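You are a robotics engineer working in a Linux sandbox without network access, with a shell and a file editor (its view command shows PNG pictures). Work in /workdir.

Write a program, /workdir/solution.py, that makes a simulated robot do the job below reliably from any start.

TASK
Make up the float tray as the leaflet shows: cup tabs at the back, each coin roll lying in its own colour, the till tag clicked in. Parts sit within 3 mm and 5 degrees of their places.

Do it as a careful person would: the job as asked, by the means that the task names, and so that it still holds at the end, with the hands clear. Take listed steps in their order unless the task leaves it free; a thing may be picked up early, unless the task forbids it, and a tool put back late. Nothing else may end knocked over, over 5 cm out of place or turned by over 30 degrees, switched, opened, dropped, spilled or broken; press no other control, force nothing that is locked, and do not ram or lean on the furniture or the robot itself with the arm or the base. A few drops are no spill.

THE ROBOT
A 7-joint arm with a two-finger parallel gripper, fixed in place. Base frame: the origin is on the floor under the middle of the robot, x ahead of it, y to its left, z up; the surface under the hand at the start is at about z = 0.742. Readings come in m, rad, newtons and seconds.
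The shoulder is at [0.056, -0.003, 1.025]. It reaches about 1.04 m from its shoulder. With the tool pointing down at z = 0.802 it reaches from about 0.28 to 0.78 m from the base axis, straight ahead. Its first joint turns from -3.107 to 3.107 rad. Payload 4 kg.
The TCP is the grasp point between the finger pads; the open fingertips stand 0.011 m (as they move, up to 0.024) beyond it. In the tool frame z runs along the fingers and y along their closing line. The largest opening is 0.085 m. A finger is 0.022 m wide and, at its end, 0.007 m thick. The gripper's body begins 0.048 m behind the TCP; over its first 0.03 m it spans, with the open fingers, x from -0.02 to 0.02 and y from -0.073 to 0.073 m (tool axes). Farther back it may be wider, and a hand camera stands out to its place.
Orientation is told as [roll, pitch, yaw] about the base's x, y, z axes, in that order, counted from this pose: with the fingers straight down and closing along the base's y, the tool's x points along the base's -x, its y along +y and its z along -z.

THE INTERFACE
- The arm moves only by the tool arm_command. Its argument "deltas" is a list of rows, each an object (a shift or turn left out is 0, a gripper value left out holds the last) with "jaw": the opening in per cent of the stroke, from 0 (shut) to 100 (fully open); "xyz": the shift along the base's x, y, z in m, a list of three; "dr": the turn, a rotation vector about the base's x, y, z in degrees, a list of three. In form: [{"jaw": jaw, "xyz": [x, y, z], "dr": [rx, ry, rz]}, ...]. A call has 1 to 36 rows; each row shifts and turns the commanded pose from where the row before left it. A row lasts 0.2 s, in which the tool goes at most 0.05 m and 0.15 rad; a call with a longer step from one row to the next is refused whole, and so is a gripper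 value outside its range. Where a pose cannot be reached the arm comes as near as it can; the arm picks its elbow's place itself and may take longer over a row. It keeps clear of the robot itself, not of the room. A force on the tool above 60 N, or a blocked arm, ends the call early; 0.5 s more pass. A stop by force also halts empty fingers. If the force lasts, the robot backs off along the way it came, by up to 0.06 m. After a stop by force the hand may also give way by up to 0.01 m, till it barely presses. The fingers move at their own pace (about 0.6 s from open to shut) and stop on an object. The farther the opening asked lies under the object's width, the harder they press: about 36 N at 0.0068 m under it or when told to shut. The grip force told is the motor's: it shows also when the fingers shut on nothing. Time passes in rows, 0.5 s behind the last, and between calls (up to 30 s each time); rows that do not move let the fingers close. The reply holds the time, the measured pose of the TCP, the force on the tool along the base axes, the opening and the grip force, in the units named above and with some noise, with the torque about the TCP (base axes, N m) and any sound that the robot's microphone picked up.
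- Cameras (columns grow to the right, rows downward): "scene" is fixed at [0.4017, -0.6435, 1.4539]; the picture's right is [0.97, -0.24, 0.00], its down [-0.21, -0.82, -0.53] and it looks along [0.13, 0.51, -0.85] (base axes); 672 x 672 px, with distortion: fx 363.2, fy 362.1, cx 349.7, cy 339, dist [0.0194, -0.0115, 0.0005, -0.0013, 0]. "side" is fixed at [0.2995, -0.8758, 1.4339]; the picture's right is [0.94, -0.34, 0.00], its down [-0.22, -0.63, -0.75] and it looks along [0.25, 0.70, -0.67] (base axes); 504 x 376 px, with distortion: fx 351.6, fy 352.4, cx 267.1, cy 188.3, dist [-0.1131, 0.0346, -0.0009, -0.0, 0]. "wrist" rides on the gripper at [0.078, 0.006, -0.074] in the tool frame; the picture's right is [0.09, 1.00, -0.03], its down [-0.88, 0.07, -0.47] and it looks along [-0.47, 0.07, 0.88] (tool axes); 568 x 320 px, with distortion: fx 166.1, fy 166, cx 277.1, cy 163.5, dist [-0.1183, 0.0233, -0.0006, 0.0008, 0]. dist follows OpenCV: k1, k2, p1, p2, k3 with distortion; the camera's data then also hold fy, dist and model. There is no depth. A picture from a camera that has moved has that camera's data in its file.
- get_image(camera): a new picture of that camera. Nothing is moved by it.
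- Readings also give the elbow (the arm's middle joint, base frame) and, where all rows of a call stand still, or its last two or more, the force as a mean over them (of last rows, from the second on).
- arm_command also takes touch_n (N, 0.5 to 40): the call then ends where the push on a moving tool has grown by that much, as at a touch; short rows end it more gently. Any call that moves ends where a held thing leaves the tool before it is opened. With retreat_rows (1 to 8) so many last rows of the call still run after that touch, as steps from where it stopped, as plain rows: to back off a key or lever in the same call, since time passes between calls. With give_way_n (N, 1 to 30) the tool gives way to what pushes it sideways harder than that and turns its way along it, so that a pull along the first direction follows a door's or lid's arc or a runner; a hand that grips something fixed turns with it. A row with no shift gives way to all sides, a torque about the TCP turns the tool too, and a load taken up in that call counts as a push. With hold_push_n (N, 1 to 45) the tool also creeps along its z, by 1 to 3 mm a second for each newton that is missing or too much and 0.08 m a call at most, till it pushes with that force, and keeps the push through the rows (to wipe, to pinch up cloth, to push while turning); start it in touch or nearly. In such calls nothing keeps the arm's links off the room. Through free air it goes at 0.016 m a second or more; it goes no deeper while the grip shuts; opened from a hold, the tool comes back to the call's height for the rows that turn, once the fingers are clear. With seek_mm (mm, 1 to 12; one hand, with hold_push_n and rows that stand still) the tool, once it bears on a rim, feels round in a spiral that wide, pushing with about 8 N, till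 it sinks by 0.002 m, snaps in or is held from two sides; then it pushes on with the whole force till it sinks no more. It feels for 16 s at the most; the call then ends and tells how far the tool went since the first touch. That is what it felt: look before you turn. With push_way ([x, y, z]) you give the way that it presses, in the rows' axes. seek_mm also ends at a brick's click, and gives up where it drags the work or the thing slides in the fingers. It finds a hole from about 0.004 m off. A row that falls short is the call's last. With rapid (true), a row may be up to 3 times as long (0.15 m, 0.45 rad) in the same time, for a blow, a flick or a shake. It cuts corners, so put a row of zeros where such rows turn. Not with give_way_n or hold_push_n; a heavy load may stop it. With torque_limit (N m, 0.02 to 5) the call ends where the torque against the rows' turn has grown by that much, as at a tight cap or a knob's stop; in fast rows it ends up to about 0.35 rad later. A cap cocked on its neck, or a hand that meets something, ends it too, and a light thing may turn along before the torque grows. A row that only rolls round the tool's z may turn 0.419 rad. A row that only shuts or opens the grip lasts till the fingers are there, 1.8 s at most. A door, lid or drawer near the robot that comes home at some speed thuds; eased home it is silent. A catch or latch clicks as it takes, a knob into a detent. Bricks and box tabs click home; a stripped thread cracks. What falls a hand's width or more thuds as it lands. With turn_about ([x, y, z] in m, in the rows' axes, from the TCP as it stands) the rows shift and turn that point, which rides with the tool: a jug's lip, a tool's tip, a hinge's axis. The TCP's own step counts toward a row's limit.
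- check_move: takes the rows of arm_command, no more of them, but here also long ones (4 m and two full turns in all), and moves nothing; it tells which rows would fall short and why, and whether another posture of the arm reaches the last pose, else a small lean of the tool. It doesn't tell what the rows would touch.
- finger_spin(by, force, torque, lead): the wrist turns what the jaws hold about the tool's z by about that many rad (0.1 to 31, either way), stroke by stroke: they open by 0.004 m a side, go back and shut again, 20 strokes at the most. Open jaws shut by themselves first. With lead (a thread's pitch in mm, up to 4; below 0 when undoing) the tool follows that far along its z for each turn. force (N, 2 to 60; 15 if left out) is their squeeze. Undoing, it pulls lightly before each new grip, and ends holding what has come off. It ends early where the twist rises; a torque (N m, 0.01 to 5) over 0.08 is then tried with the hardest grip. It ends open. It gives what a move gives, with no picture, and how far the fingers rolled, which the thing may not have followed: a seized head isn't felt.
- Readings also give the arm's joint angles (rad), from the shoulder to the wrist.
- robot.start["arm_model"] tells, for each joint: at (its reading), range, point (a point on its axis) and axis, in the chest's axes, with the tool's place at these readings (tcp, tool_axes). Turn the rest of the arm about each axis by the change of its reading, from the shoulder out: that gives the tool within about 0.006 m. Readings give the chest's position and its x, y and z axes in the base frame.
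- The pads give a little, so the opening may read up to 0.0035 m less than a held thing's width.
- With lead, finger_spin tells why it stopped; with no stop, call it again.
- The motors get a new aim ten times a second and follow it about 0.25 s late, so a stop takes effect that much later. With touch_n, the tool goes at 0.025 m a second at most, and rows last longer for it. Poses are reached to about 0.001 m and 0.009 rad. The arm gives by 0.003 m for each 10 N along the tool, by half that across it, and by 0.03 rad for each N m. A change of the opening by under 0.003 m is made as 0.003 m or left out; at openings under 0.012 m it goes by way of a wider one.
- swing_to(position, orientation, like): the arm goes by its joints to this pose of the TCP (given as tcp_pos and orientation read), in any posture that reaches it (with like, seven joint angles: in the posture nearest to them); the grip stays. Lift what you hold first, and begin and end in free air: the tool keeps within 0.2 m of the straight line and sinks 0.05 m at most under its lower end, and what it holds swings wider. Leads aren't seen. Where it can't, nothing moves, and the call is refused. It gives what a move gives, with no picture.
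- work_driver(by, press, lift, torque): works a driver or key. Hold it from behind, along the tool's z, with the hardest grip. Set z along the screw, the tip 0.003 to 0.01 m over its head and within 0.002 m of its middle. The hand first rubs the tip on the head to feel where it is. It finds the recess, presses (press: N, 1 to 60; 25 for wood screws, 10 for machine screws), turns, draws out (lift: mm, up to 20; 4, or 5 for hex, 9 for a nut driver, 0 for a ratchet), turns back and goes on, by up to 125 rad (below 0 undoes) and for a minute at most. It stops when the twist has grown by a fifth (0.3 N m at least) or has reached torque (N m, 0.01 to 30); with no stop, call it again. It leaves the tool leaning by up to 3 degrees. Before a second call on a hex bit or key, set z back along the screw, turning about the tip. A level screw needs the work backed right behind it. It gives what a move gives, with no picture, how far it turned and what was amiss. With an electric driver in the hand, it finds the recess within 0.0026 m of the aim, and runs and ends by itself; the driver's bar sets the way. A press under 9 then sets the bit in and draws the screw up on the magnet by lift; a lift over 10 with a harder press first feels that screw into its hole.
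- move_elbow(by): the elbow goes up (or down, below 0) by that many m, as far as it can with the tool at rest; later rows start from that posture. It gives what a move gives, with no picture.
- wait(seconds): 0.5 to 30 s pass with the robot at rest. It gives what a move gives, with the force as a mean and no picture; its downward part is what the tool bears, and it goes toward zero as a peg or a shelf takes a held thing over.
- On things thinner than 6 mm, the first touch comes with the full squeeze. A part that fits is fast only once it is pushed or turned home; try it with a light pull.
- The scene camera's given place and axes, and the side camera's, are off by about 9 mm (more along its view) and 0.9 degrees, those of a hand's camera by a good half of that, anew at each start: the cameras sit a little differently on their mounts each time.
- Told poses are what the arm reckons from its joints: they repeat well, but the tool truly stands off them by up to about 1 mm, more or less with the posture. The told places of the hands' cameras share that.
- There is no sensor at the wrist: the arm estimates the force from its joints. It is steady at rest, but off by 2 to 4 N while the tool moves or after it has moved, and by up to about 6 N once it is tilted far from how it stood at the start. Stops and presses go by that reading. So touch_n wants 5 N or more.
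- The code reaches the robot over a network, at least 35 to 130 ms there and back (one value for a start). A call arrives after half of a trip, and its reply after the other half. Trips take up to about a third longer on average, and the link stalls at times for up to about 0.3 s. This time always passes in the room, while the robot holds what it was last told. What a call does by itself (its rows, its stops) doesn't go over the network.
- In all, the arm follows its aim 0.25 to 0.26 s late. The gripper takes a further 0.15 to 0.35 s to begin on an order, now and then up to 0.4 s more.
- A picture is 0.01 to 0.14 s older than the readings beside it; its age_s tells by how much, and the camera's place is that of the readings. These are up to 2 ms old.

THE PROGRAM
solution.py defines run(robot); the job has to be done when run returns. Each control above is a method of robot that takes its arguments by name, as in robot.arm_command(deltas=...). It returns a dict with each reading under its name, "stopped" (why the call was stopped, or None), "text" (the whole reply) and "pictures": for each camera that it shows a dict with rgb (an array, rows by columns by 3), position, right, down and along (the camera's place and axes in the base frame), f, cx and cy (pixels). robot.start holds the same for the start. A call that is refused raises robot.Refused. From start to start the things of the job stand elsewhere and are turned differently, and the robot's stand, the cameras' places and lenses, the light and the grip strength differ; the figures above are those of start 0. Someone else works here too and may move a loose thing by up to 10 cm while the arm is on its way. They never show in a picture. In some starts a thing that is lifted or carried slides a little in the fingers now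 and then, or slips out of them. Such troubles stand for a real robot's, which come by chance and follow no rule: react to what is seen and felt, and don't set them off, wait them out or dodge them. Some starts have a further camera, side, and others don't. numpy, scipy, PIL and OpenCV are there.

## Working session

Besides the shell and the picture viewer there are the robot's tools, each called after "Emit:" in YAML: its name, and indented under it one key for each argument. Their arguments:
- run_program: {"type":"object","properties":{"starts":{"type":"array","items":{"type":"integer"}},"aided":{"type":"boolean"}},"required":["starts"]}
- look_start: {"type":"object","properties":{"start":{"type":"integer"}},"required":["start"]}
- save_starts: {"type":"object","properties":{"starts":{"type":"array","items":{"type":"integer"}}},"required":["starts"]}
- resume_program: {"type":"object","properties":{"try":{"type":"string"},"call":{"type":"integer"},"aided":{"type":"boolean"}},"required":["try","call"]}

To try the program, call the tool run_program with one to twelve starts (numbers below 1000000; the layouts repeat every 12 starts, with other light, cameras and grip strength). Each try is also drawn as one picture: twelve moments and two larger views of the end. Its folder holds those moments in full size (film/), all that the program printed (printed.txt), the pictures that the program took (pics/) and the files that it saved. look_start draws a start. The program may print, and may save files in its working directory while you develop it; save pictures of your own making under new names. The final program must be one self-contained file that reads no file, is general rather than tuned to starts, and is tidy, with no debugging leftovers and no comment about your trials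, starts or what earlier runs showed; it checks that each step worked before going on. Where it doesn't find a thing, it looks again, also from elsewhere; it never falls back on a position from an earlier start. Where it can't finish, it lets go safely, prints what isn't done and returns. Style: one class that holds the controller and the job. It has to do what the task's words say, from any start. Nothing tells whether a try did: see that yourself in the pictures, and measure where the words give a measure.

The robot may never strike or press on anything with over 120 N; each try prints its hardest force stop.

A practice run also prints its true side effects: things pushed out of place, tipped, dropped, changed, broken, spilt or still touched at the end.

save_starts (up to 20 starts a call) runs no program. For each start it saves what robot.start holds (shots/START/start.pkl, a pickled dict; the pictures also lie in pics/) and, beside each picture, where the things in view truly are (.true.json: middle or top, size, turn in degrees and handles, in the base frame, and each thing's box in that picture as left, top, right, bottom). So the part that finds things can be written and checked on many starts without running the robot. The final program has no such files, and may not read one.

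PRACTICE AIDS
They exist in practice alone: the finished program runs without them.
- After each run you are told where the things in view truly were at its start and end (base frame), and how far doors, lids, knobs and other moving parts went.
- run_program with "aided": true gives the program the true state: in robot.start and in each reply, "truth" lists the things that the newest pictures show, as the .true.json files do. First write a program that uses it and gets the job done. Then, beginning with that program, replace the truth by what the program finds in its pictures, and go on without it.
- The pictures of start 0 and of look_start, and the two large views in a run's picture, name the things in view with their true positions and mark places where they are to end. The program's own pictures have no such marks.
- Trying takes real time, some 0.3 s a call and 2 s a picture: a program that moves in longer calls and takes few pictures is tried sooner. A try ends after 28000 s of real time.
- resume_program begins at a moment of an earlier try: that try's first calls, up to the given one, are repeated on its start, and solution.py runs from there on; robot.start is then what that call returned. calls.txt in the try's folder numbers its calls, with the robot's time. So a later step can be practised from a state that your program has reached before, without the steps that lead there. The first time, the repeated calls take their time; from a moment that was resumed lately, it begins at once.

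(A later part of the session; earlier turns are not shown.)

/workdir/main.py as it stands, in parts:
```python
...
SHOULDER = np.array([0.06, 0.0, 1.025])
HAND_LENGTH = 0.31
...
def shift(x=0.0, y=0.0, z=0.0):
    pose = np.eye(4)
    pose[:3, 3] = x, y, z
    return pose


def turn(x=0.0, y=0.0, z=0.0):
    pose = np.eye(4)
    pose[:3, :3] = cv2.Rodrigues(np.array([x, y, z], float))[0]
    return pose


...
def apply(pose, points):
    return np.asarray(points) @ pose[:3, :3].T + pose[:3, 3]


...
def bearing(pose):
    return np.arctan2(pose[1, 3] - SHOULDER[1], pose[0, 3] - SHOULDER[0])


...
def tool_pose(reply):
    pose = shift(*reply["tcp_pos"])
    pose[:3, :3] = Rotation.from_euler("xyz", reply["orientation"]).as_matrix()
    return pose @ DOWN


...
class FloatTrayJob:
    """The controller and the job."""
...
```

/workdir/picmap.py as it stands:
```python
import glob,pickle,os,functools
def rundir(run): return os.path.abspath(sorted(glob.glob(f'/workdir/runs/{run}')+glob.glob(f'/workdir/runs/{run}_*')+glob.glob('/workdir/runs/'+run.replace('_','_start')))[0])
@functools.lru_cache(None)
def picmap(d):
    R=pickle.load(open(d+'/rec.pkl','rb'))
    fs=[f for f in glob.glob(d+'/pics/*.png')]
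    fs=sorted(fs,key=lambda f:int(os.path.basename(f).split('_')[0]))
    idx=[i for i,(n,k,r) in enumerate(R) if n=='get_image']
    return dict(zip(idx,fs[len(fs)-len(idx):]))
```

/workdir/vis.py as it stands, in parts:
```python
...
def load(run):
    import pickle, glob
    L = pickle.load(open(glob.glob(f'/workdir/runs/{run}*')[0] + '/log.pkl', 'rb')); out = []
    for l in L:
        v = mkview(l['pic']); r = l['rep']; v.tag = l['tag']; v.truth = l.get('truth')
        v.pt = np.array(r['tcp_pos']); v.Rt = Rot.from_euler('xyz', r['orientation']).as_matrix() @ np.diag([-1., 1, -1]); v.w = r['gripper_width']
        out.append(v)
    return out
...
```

View /workdir/v/m.png

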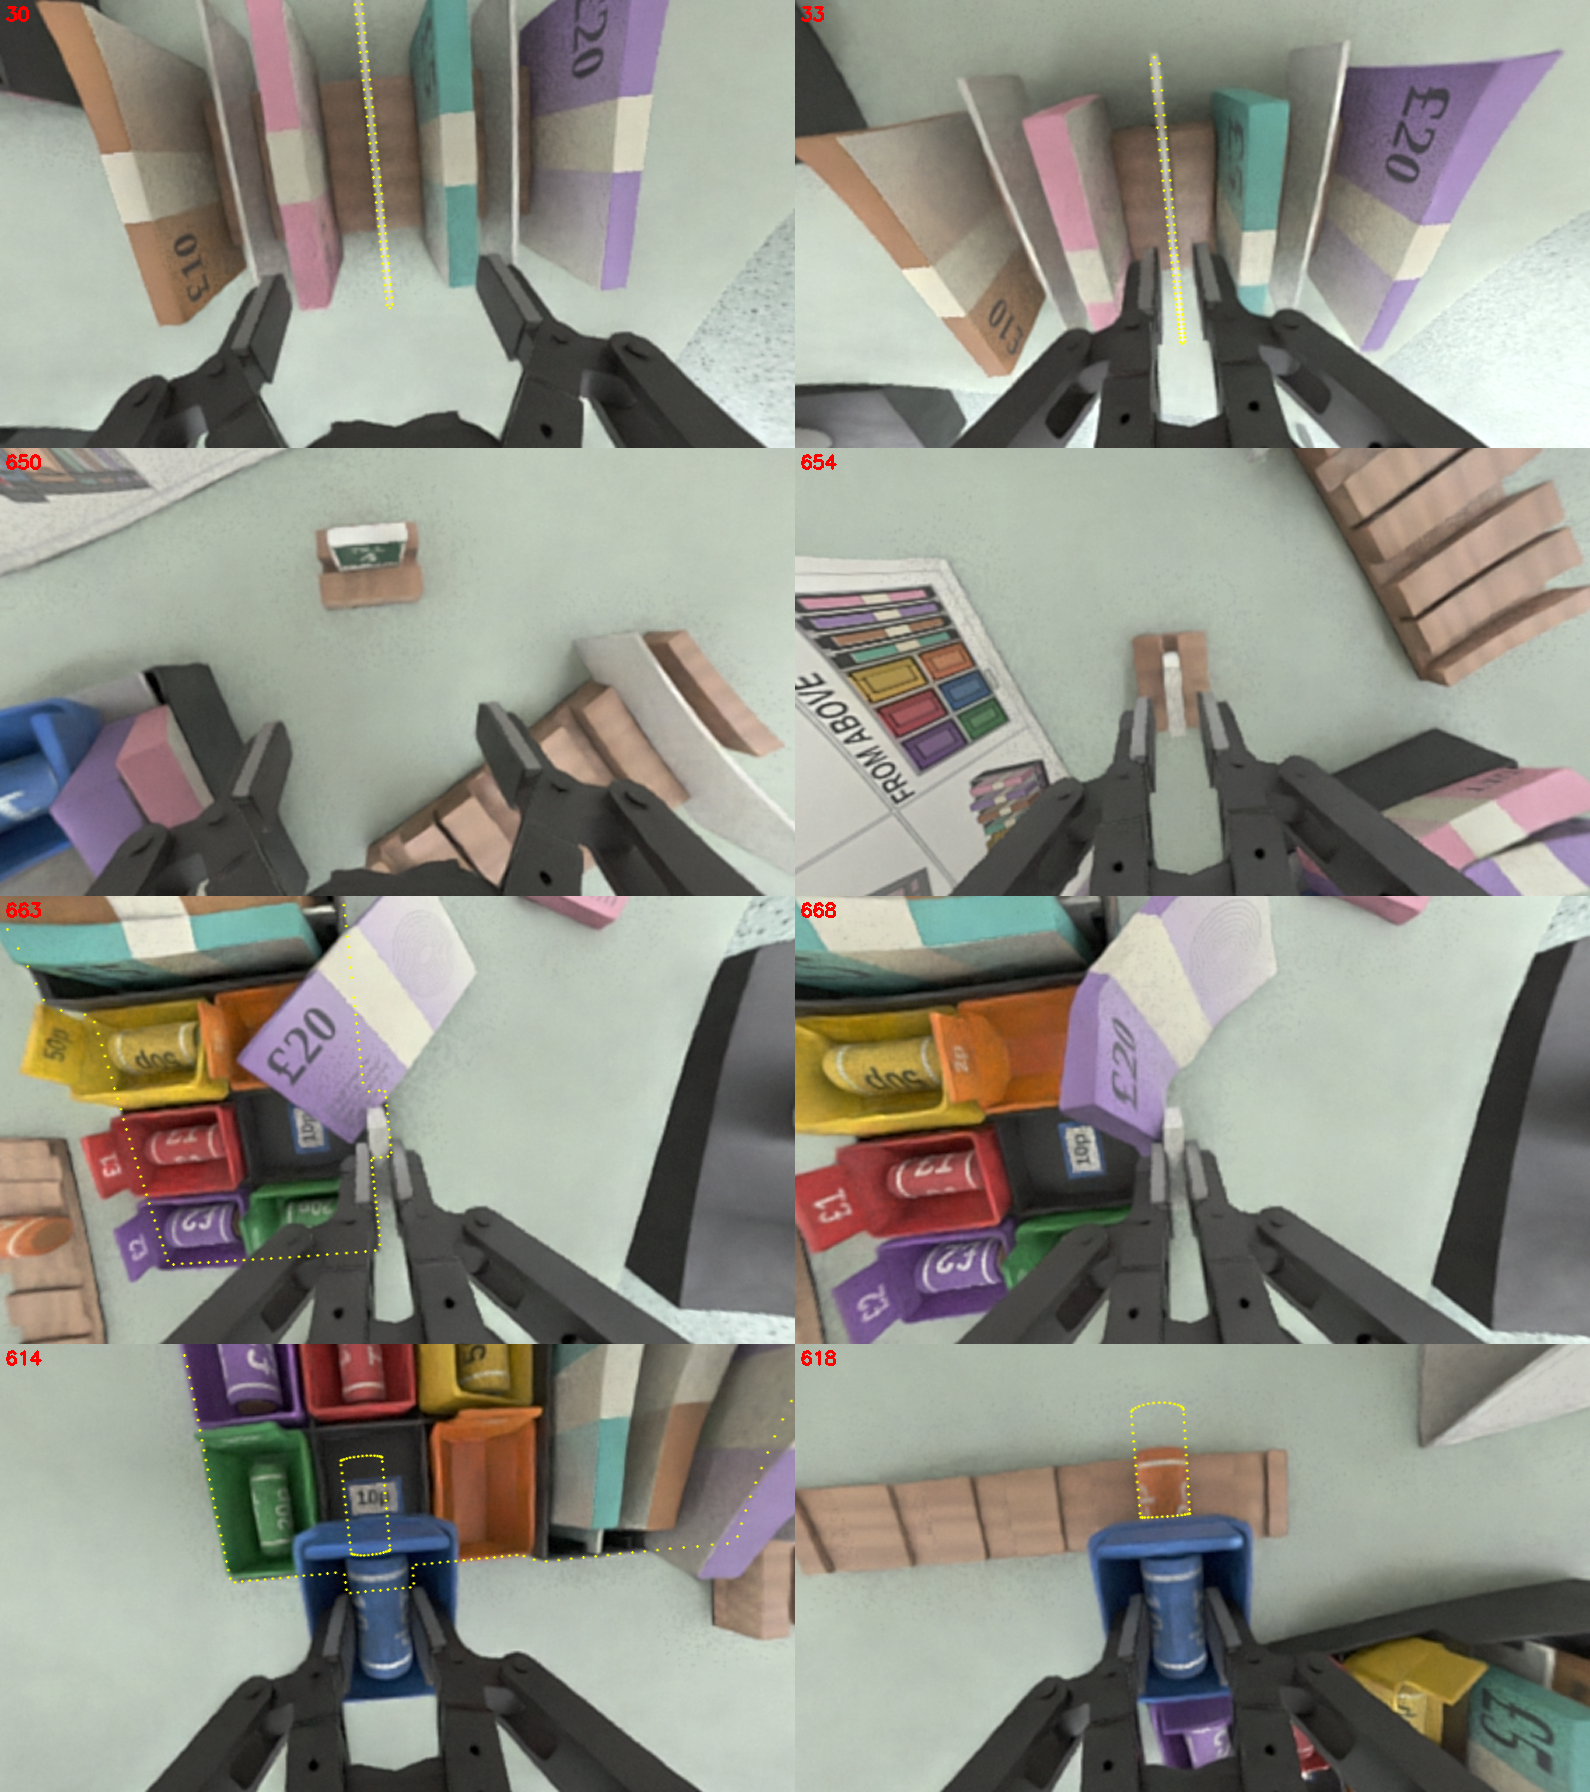

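```bash
cd /workdir && python3 ov.py 007 2 1.4 100 103 255 258 263 281 502 555
```

```text
(no output)
```

View /workdir/v/m.png

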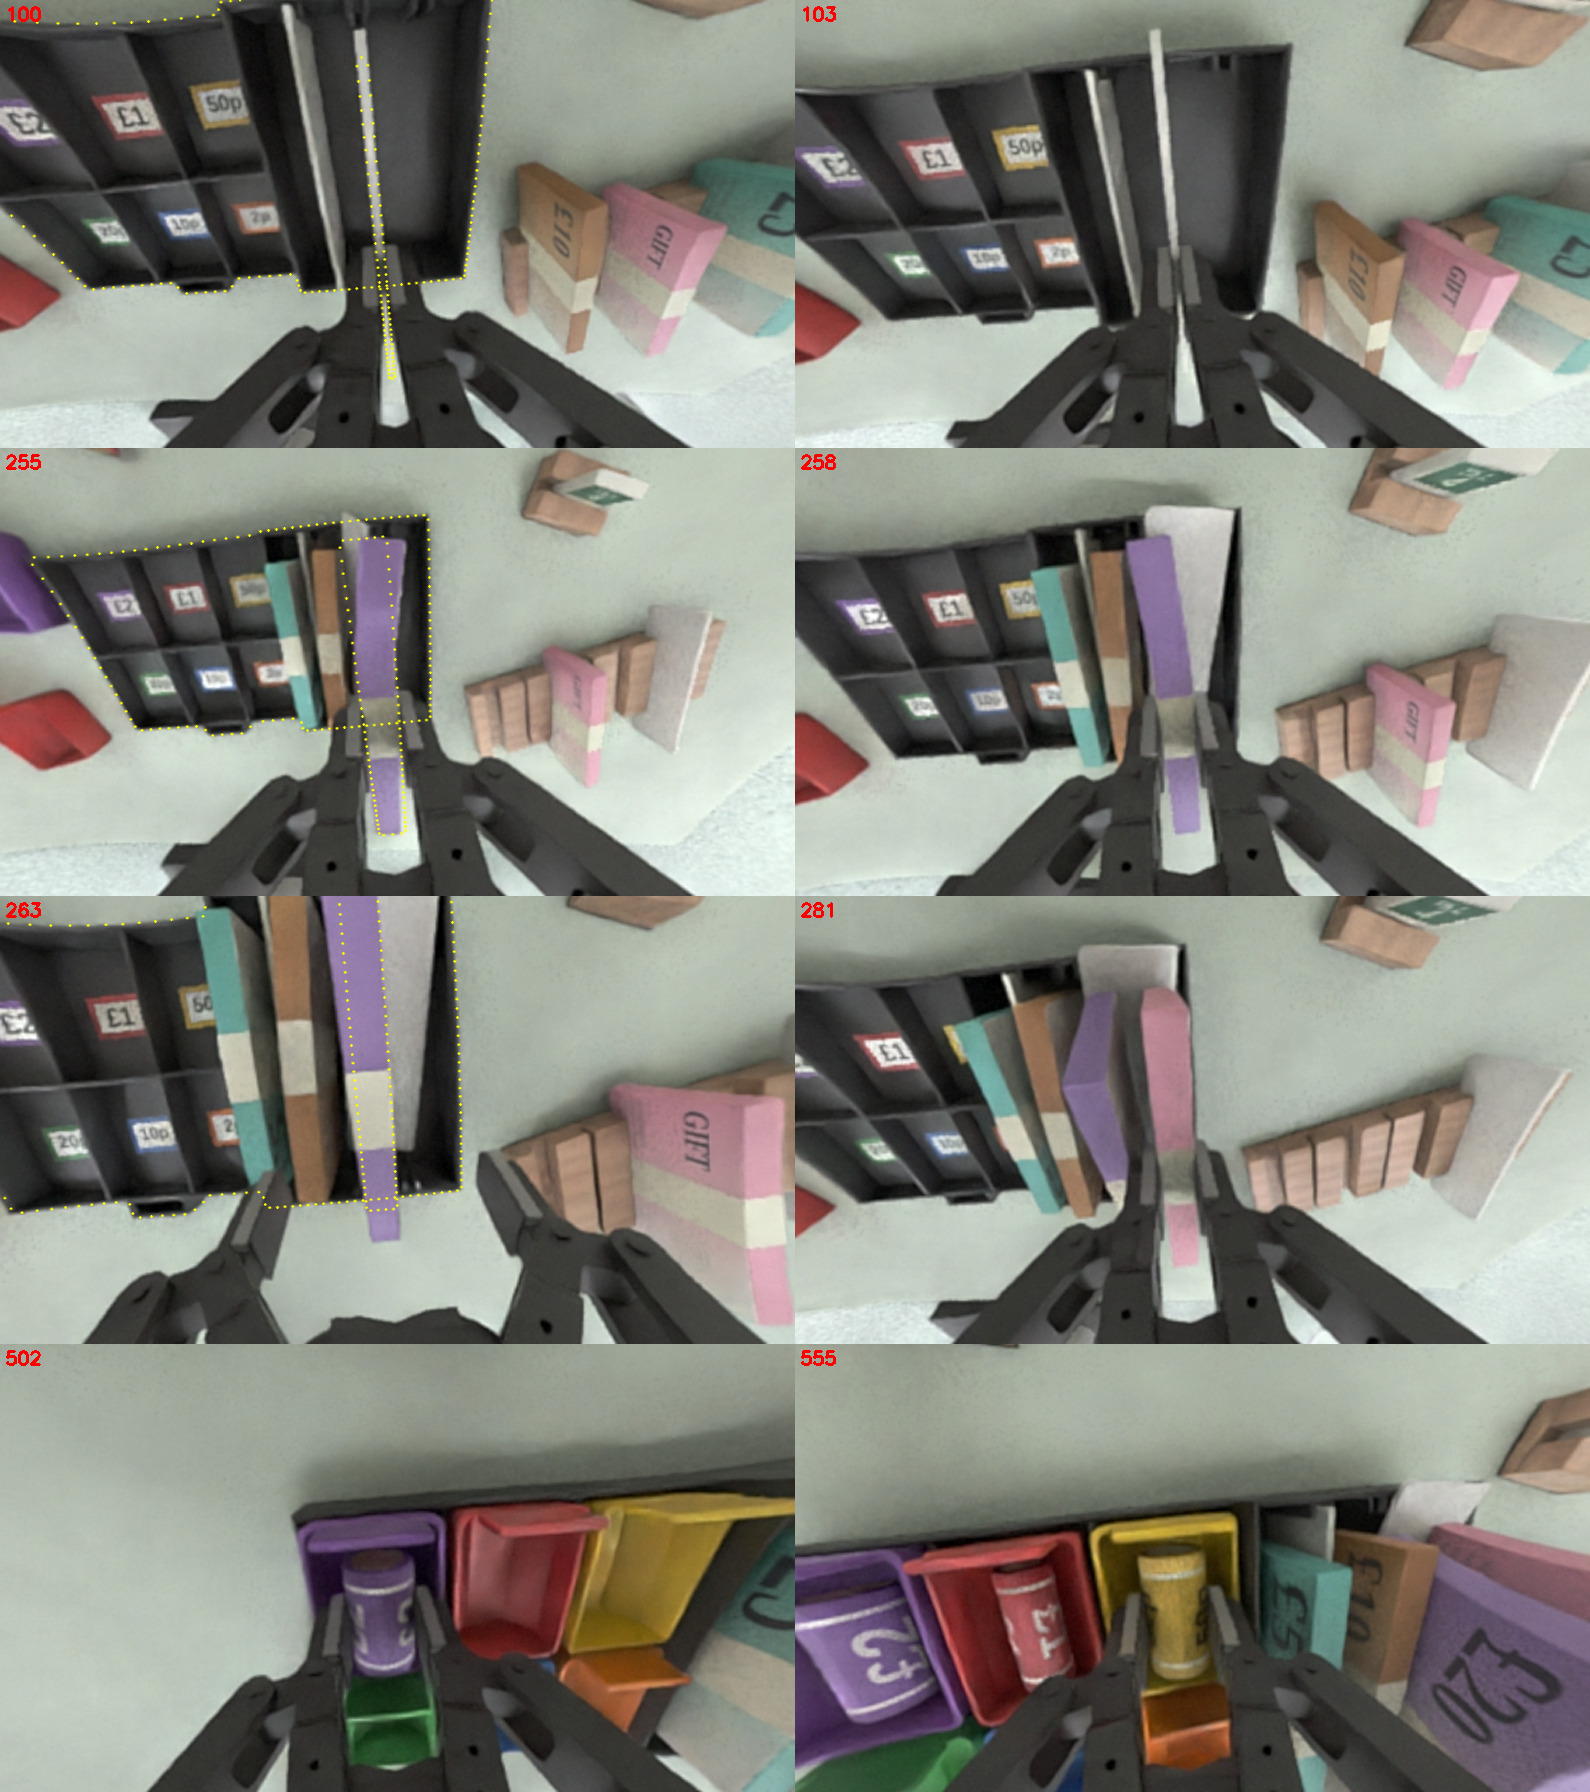

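```bash
cd /workdir && python3 -c "
from picmap import *
k=list(picmap(rundir('007')));print([x for x in k if 28<x<135 or 435<x<456])"; RAW=1 python3 ov.py 007 4 0.75 $(python3 -c "
from picmap import *
k=list(picmap(rundir('007')));print(*[x for x in k if 34<x<60 or 76<x<97 or 110<x<130 or 435<x<452])")
```

```text
[30, 33, 37, 41, 44, 48, 52, 55, 64, 66, 69, 75, 79, 83, 87, 90, 98, 100, 103, 108, 112, 116, 120, 124, 128, 131, 133, 438, 440, 443, 447, 451, 453]
```

View /workdir/v/m.png

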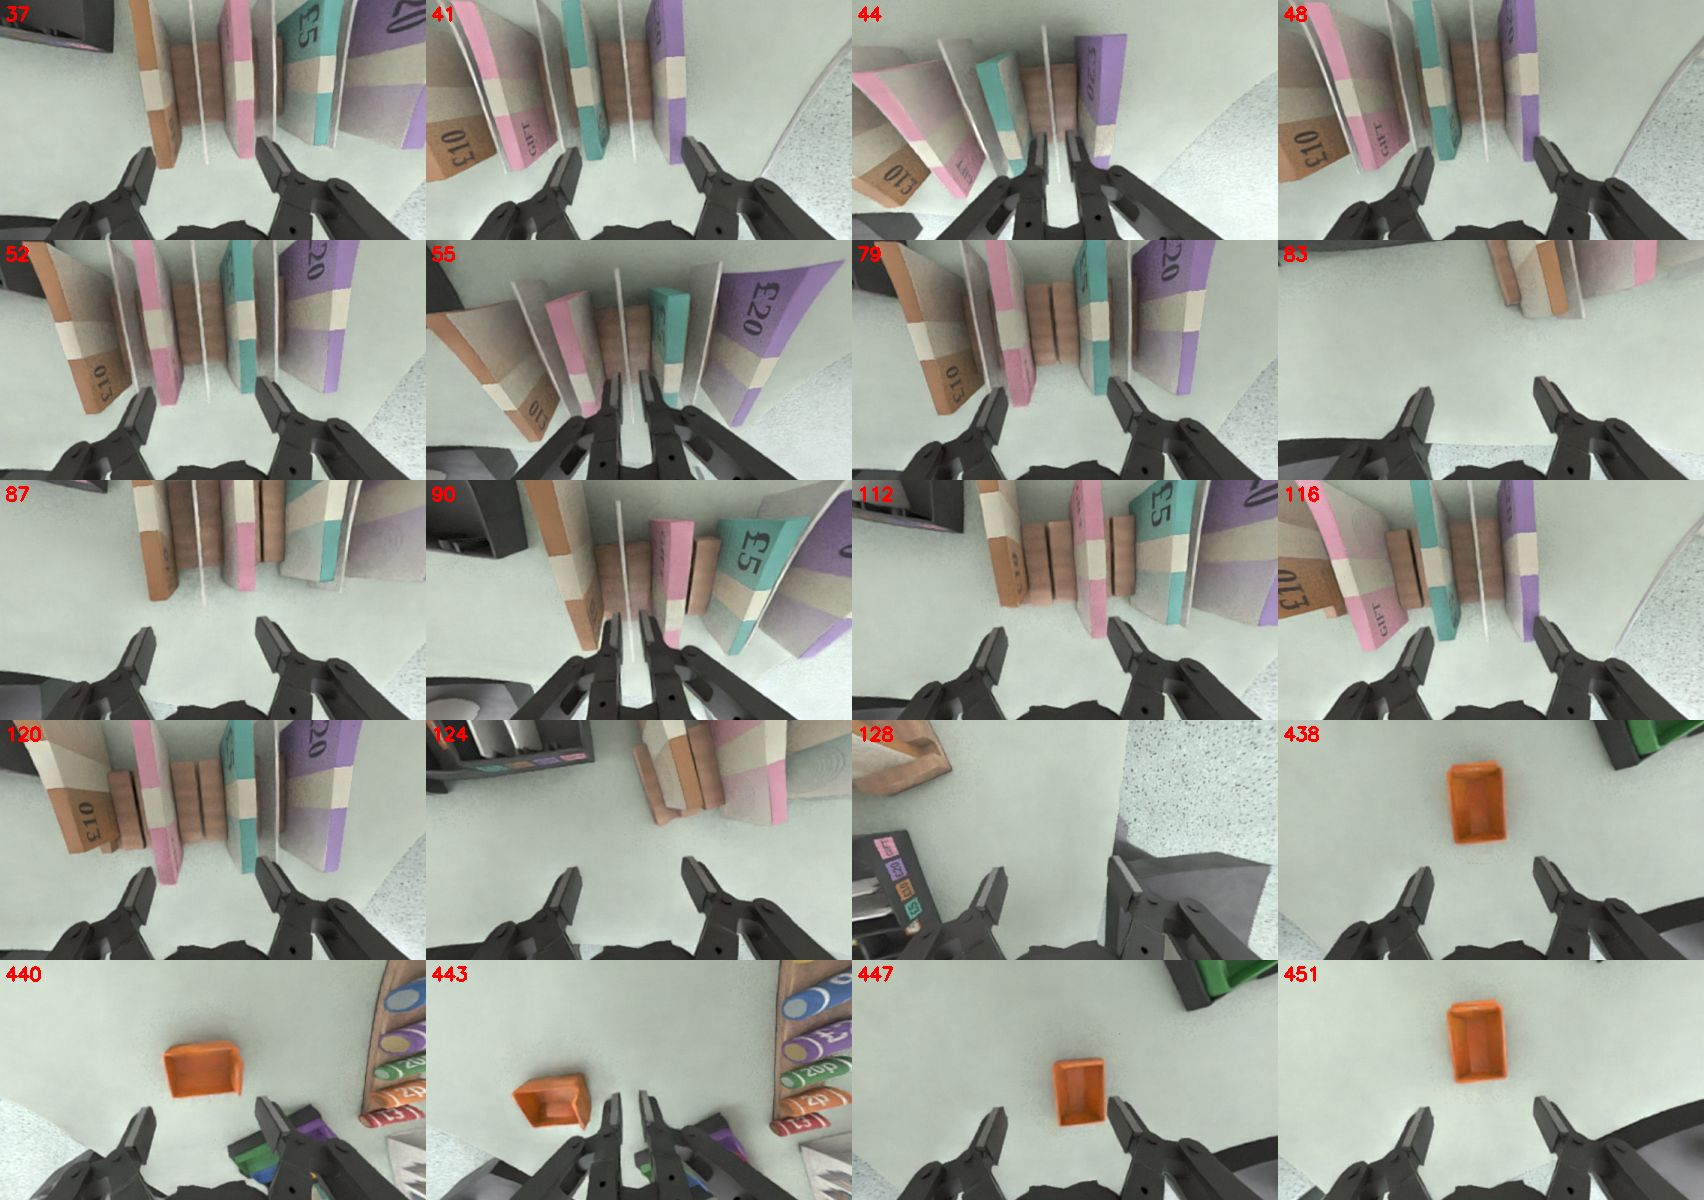

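```bash
cd /workdir
CROP=230,0,290,50 python3 ov.py 007 4 7 66 69 100 103; python3 - <<'E'
import json,glob,numpy as np,pickle
from main import *
class R: start=pickle.load(open('shots/0/start.pkl','rb'))
j=FloatTrayJob(R); j.tray=shift(.55,0,.742)
cup=[p for p in j.parts if p.kind=='cup'][0]
for s in range(12):
    T={}
    for f in glob.glob(f'shots/{s}/pics/*.true.json'):
        d=json.load(open(f))
        for t in (d if isinstance(d,list) else d.get('things',d)): T[t['name']]=t
    if s==0: print(list(T.values())[1])
    out=[]
    for n,t in T.items():
        if 'coin cup' in n or 'tag' in n:
            p=t.get('middle',t.get('top')); a=np.radians([v for k,v in t.items() if 'turn' in k][0]+90)
            for k in (0,1):
                P=shift(p[0],p[1],.742)@turn(z=a+k*np.pi); q=apply(P,[.038,0,0]); r=np.hypot(q[0]-.056,q[1])
                if r>0.70: out.append('%s%s r%.3f rel%.0f'%(n[:8],"'" if k else '',r,np.degrees(a+k*np.pi-bearing(P)+np.pi)%360-180))
    print(s,out)
E
```

```text
{'name': 'two pound coin cup', 'centre': [0.704, 0.3, 0.767], 'size': [0.058, 0.079, 0.051], 'yaw': 92.0, 'tilt': 0, 'foot_top_z': [0.742, 0.793], 'box': [357, 178, 387, 201]}Traceback (most recent call last):
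  File "<stdin>", line 15, in <module>
IndexError: list index out of range
```

View /workdir/v/m.png

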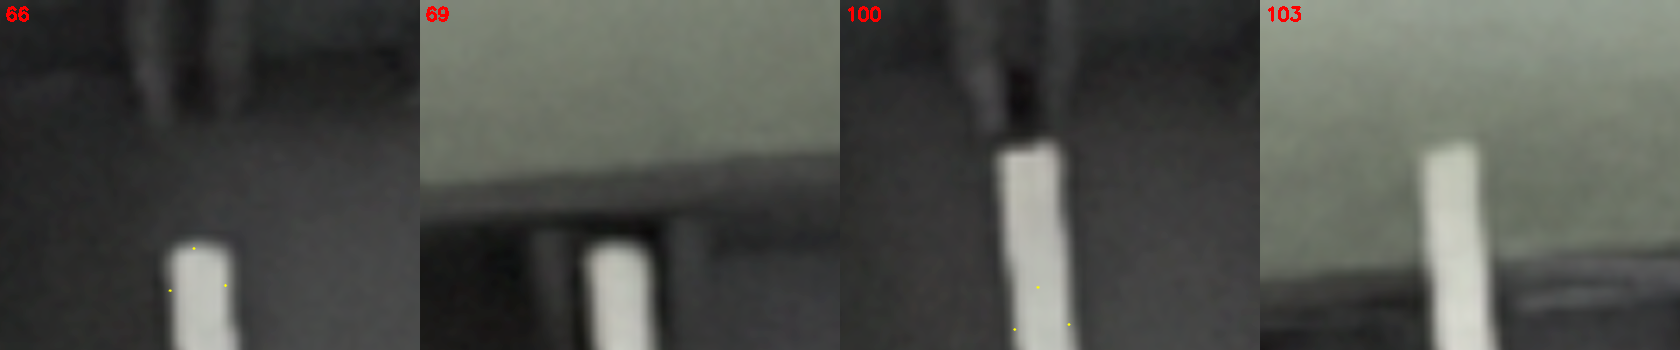

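```bash
cd /workdir && python3 - <<'E'
import json,glob,numpy as np,pickle
from main import *
for s in range(12):
    T={}
    for ss in range(s,70,12):
      for f in glob.glob(f'shots/{ss}/pics/*.true.json'):
        d=json.load(open(f))
        for t in (d if isinstance(d,list) else d.get('things',d)):
            if ss==s or 'tag' in t['name']: T[t['name']]=t
    out=[]
    for n,t in T.items():
        if 'coin cup' in n or 'tag' in n:
            p=t['centre']; a=np.radians(t['yaw']+90)
            for k in (0,1):
                P=shift(p[0],p[1],.742)@turn(z=a+k*np.pi); q=apply(P,[.038*('cup' in n),0,0]); r=np.hypot(q[0]-.056,q[1])
                if r>0.70: out.append('%s%s r%.3f rel%.0f'%(n[:8],"'" if k else '',r,np.degrees(a+k*np.pi-bearing(P)+np.pi)%360-180))
    print(s,out)
R=pickle.load(open('runs/007_start5/rec.pkl','rb'))
for i in (383,384,546,600,658,250,393):
    r=R[i][2]
    if 'tcp_pos' not in r: continue
    T=tool_pose(r); print(i,np.linalg.norm(apply(T,[0,0,-HAND_LENGTH])-SHOULDER), [v for k,v in r.items() if 'joint' in k])
print(R[384][2]['text'][:600]); print(R[102][2]['text'])
print(R[0][2]['arm_model'])
E
```

```text
0 ["two poun' r0.749 rel-23"]
1 ["two penc' r0.709 rel-32"]
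2 ['two poun r0.708 rel-22', 'ten penc r0.728 rel-28']
3 ['two poun r0.741 rel120', "two poun' r0.779 rel-60"]
4 []
5 ['twenty p r0.711 rel119', "twenty p' r0.747 rel-61"]
6 []
7 ["two poun' r0.736 rel-47"]
8 ['two penc r0.735 rel-34']
9 ["twenty p' r0.703 rel-10"]
10 ['two penc r0.712 rel-54']
11 ['one poun r0.701 rel-55']
384 0.7354304767666847 [[0.48, 1.33, 0.756, 0.026, -0.749, 1.784, 0.511], [3.491, -2.443]]
546 0.7016590706164076 [[0.618, 1.309, 0.979, 0.637, -0.881, 1.192, -0.237], [2.793, -3.491]]
600 0.7048395903586451 [[0.517, 1.302, 0.925, 0.606, -0.848, 1.279, -0.208], [2.793, -3.316]]
658 0.7081975675033227 [[-0.162, 1.346, 1.234, 0.579, -0.86, 1.461, -1.197], [1.92, -4.363]]
250 0.7045758698705173 [[-0.775, 1.176, 0.663, 0.6, -0.702, 1.464, 1.381], [4.538, -1.745]]
393 0.7024694609358546 [[0.681, 1.223, 0.717, 0.625, -0.695, 1.407, 0.675], [3.84, -2.443]]
t: 623.7
tcp_pos: [0.7025, 0.3247, 0.8765]
orientation: [0.007, 0.005, -2.169]
contact_force: [1.0, 0.5, 0.1]
wrist_torque: [-0.19, 0.2, 0.02]
gripper_width: 0.0848
grip_force: 0.1
joint angles: [0.48, 1.33, 0.756, 0.026, -0.749, 1.784, 0.511]
elbow: [0.4271, 0.183, 1.121]
out of reach, approached as far as the arm can: row 3 (row 3: joint 4 at its end (1 is at the shoulder); short by 0.009 m and 0.0 rad)
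joints allow a turn about the tool's z of: [3.491, -2.443]
chest position: [-0.0001, 0.0001, 1.0248]
chest axes: [[1.0, 0.0, 0.0], [0.0, 1.0, 0.0], [0.0, 0.0, 1.0]]
t: 163.3
tcp_pos: [0.5687, -0.1818, 0.8561]
orientation: [-0.002, 0.012, -3.128]
contact_force: [1.4, 0.3, 2.5]
wrist_torque: [-0.16, -0.12, 0.15]
gripper_width: 0.0032
grip_force: 89.2
joint angles: [-0.124, 0.737, 0.391, 1.459, -0.316, 0.998, 0.607]
elbow: [0.341, -0.041, 1.3351]
joints allow a turn about the tool's z of: [4.189, -3.491]
chest position: [-0.0001, 0.0001, 1.0248]
chest axes: [[1.0, 0.0, 0.0], [0.0, 1.0, 0.0], [0.0, 0.0, 1.0]]
stopped in row 6: the force on the tool changed by as much as was asked; the commanded pose now lies on the row's line, as far along as the tool got
{'at': [2.07851, -0.74194, 1.37253, 1.63084, 0.72798, 1.65806, 2.44503], 'range': [[-3.05433, 3.05433], [-2.19911, 2.19911], [-3.05433, 3.05433], [0.03491, 2.53073], [-3.05433, 3.05433], [-2.04204, 2.04204], [-3.05433, 3.05433]], 'point': [[0.06, 0.0, -0.1284], [0.0647, 0.0026, 0.0], [0.1394, -0.1185, 0.1551], [0.2052, -0.2393, 0.3144], [0.3613, -0.103, 0.3371], [0.4422, -0.0353, 0.3465], [0.4423, -0.035, 0.179]], 'axis': [[0.0, 0.0, 1.0], [-0.8739, -0.4862, 0.0], [-0.3285, 0.5905, -0.7371], [-0.5235, 0.5358, 0.6625], [-0.7651, -0.6378, -0.0887], [-0.6403, 0.7681, -0.0002], [-0.0014, -0.0008, 1.0]], 'slides': [False, False, False, False, False, False, False], 'tcp': [0.4425, -0.0349, 0.037], 'tool_axes': [[-1.0, 0.0016, -0.0014], [0.0016, 1.0, 0.0008], [0.0014, 0.0008, -1.0]]}
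```

```bash
cd /workdir && python3 - <<'E'
import json,glob,numpy as np,pickle
names={}
for s in list(range(25))+[29,36,41,48,53,60,65]:
    for f in glob.glob(f'shots/{s}/pics/*.true.json'):
        d=json.load(open(f))
        for t in (d if isinstance(d,list) else d.get('things',d)):
            names.setdefault(t['name'],{})[s%12]=t
for n,v in names.items():
    if not any(k in n for k in ('coin cup','coin roll','bundle')):
        print(n,len(v))
        if 'tray' not in n:
          for s,t in sorted(v.items())[:12]: print('  ',s,t['centre'],t['size'],t['yaw'])
E
python3 - <<'E'
import cv2,numpy as np
ims=[cv2.imread(f'/workdir/shots/{s}/pics/000_scene.png')[150:560,160:640] for s in range(12)]
ims=[cv2.resize(i,None,fx=.85,fy=.85,interpolation=cv2.INTER_AREA) for i in ims]
cv2.imwrite('/workdir/v/m.png',np.vstack([np.hstack(ims[i:i+4]) for i in (0,4,8)]))
E
```

```text
float tray 12
```

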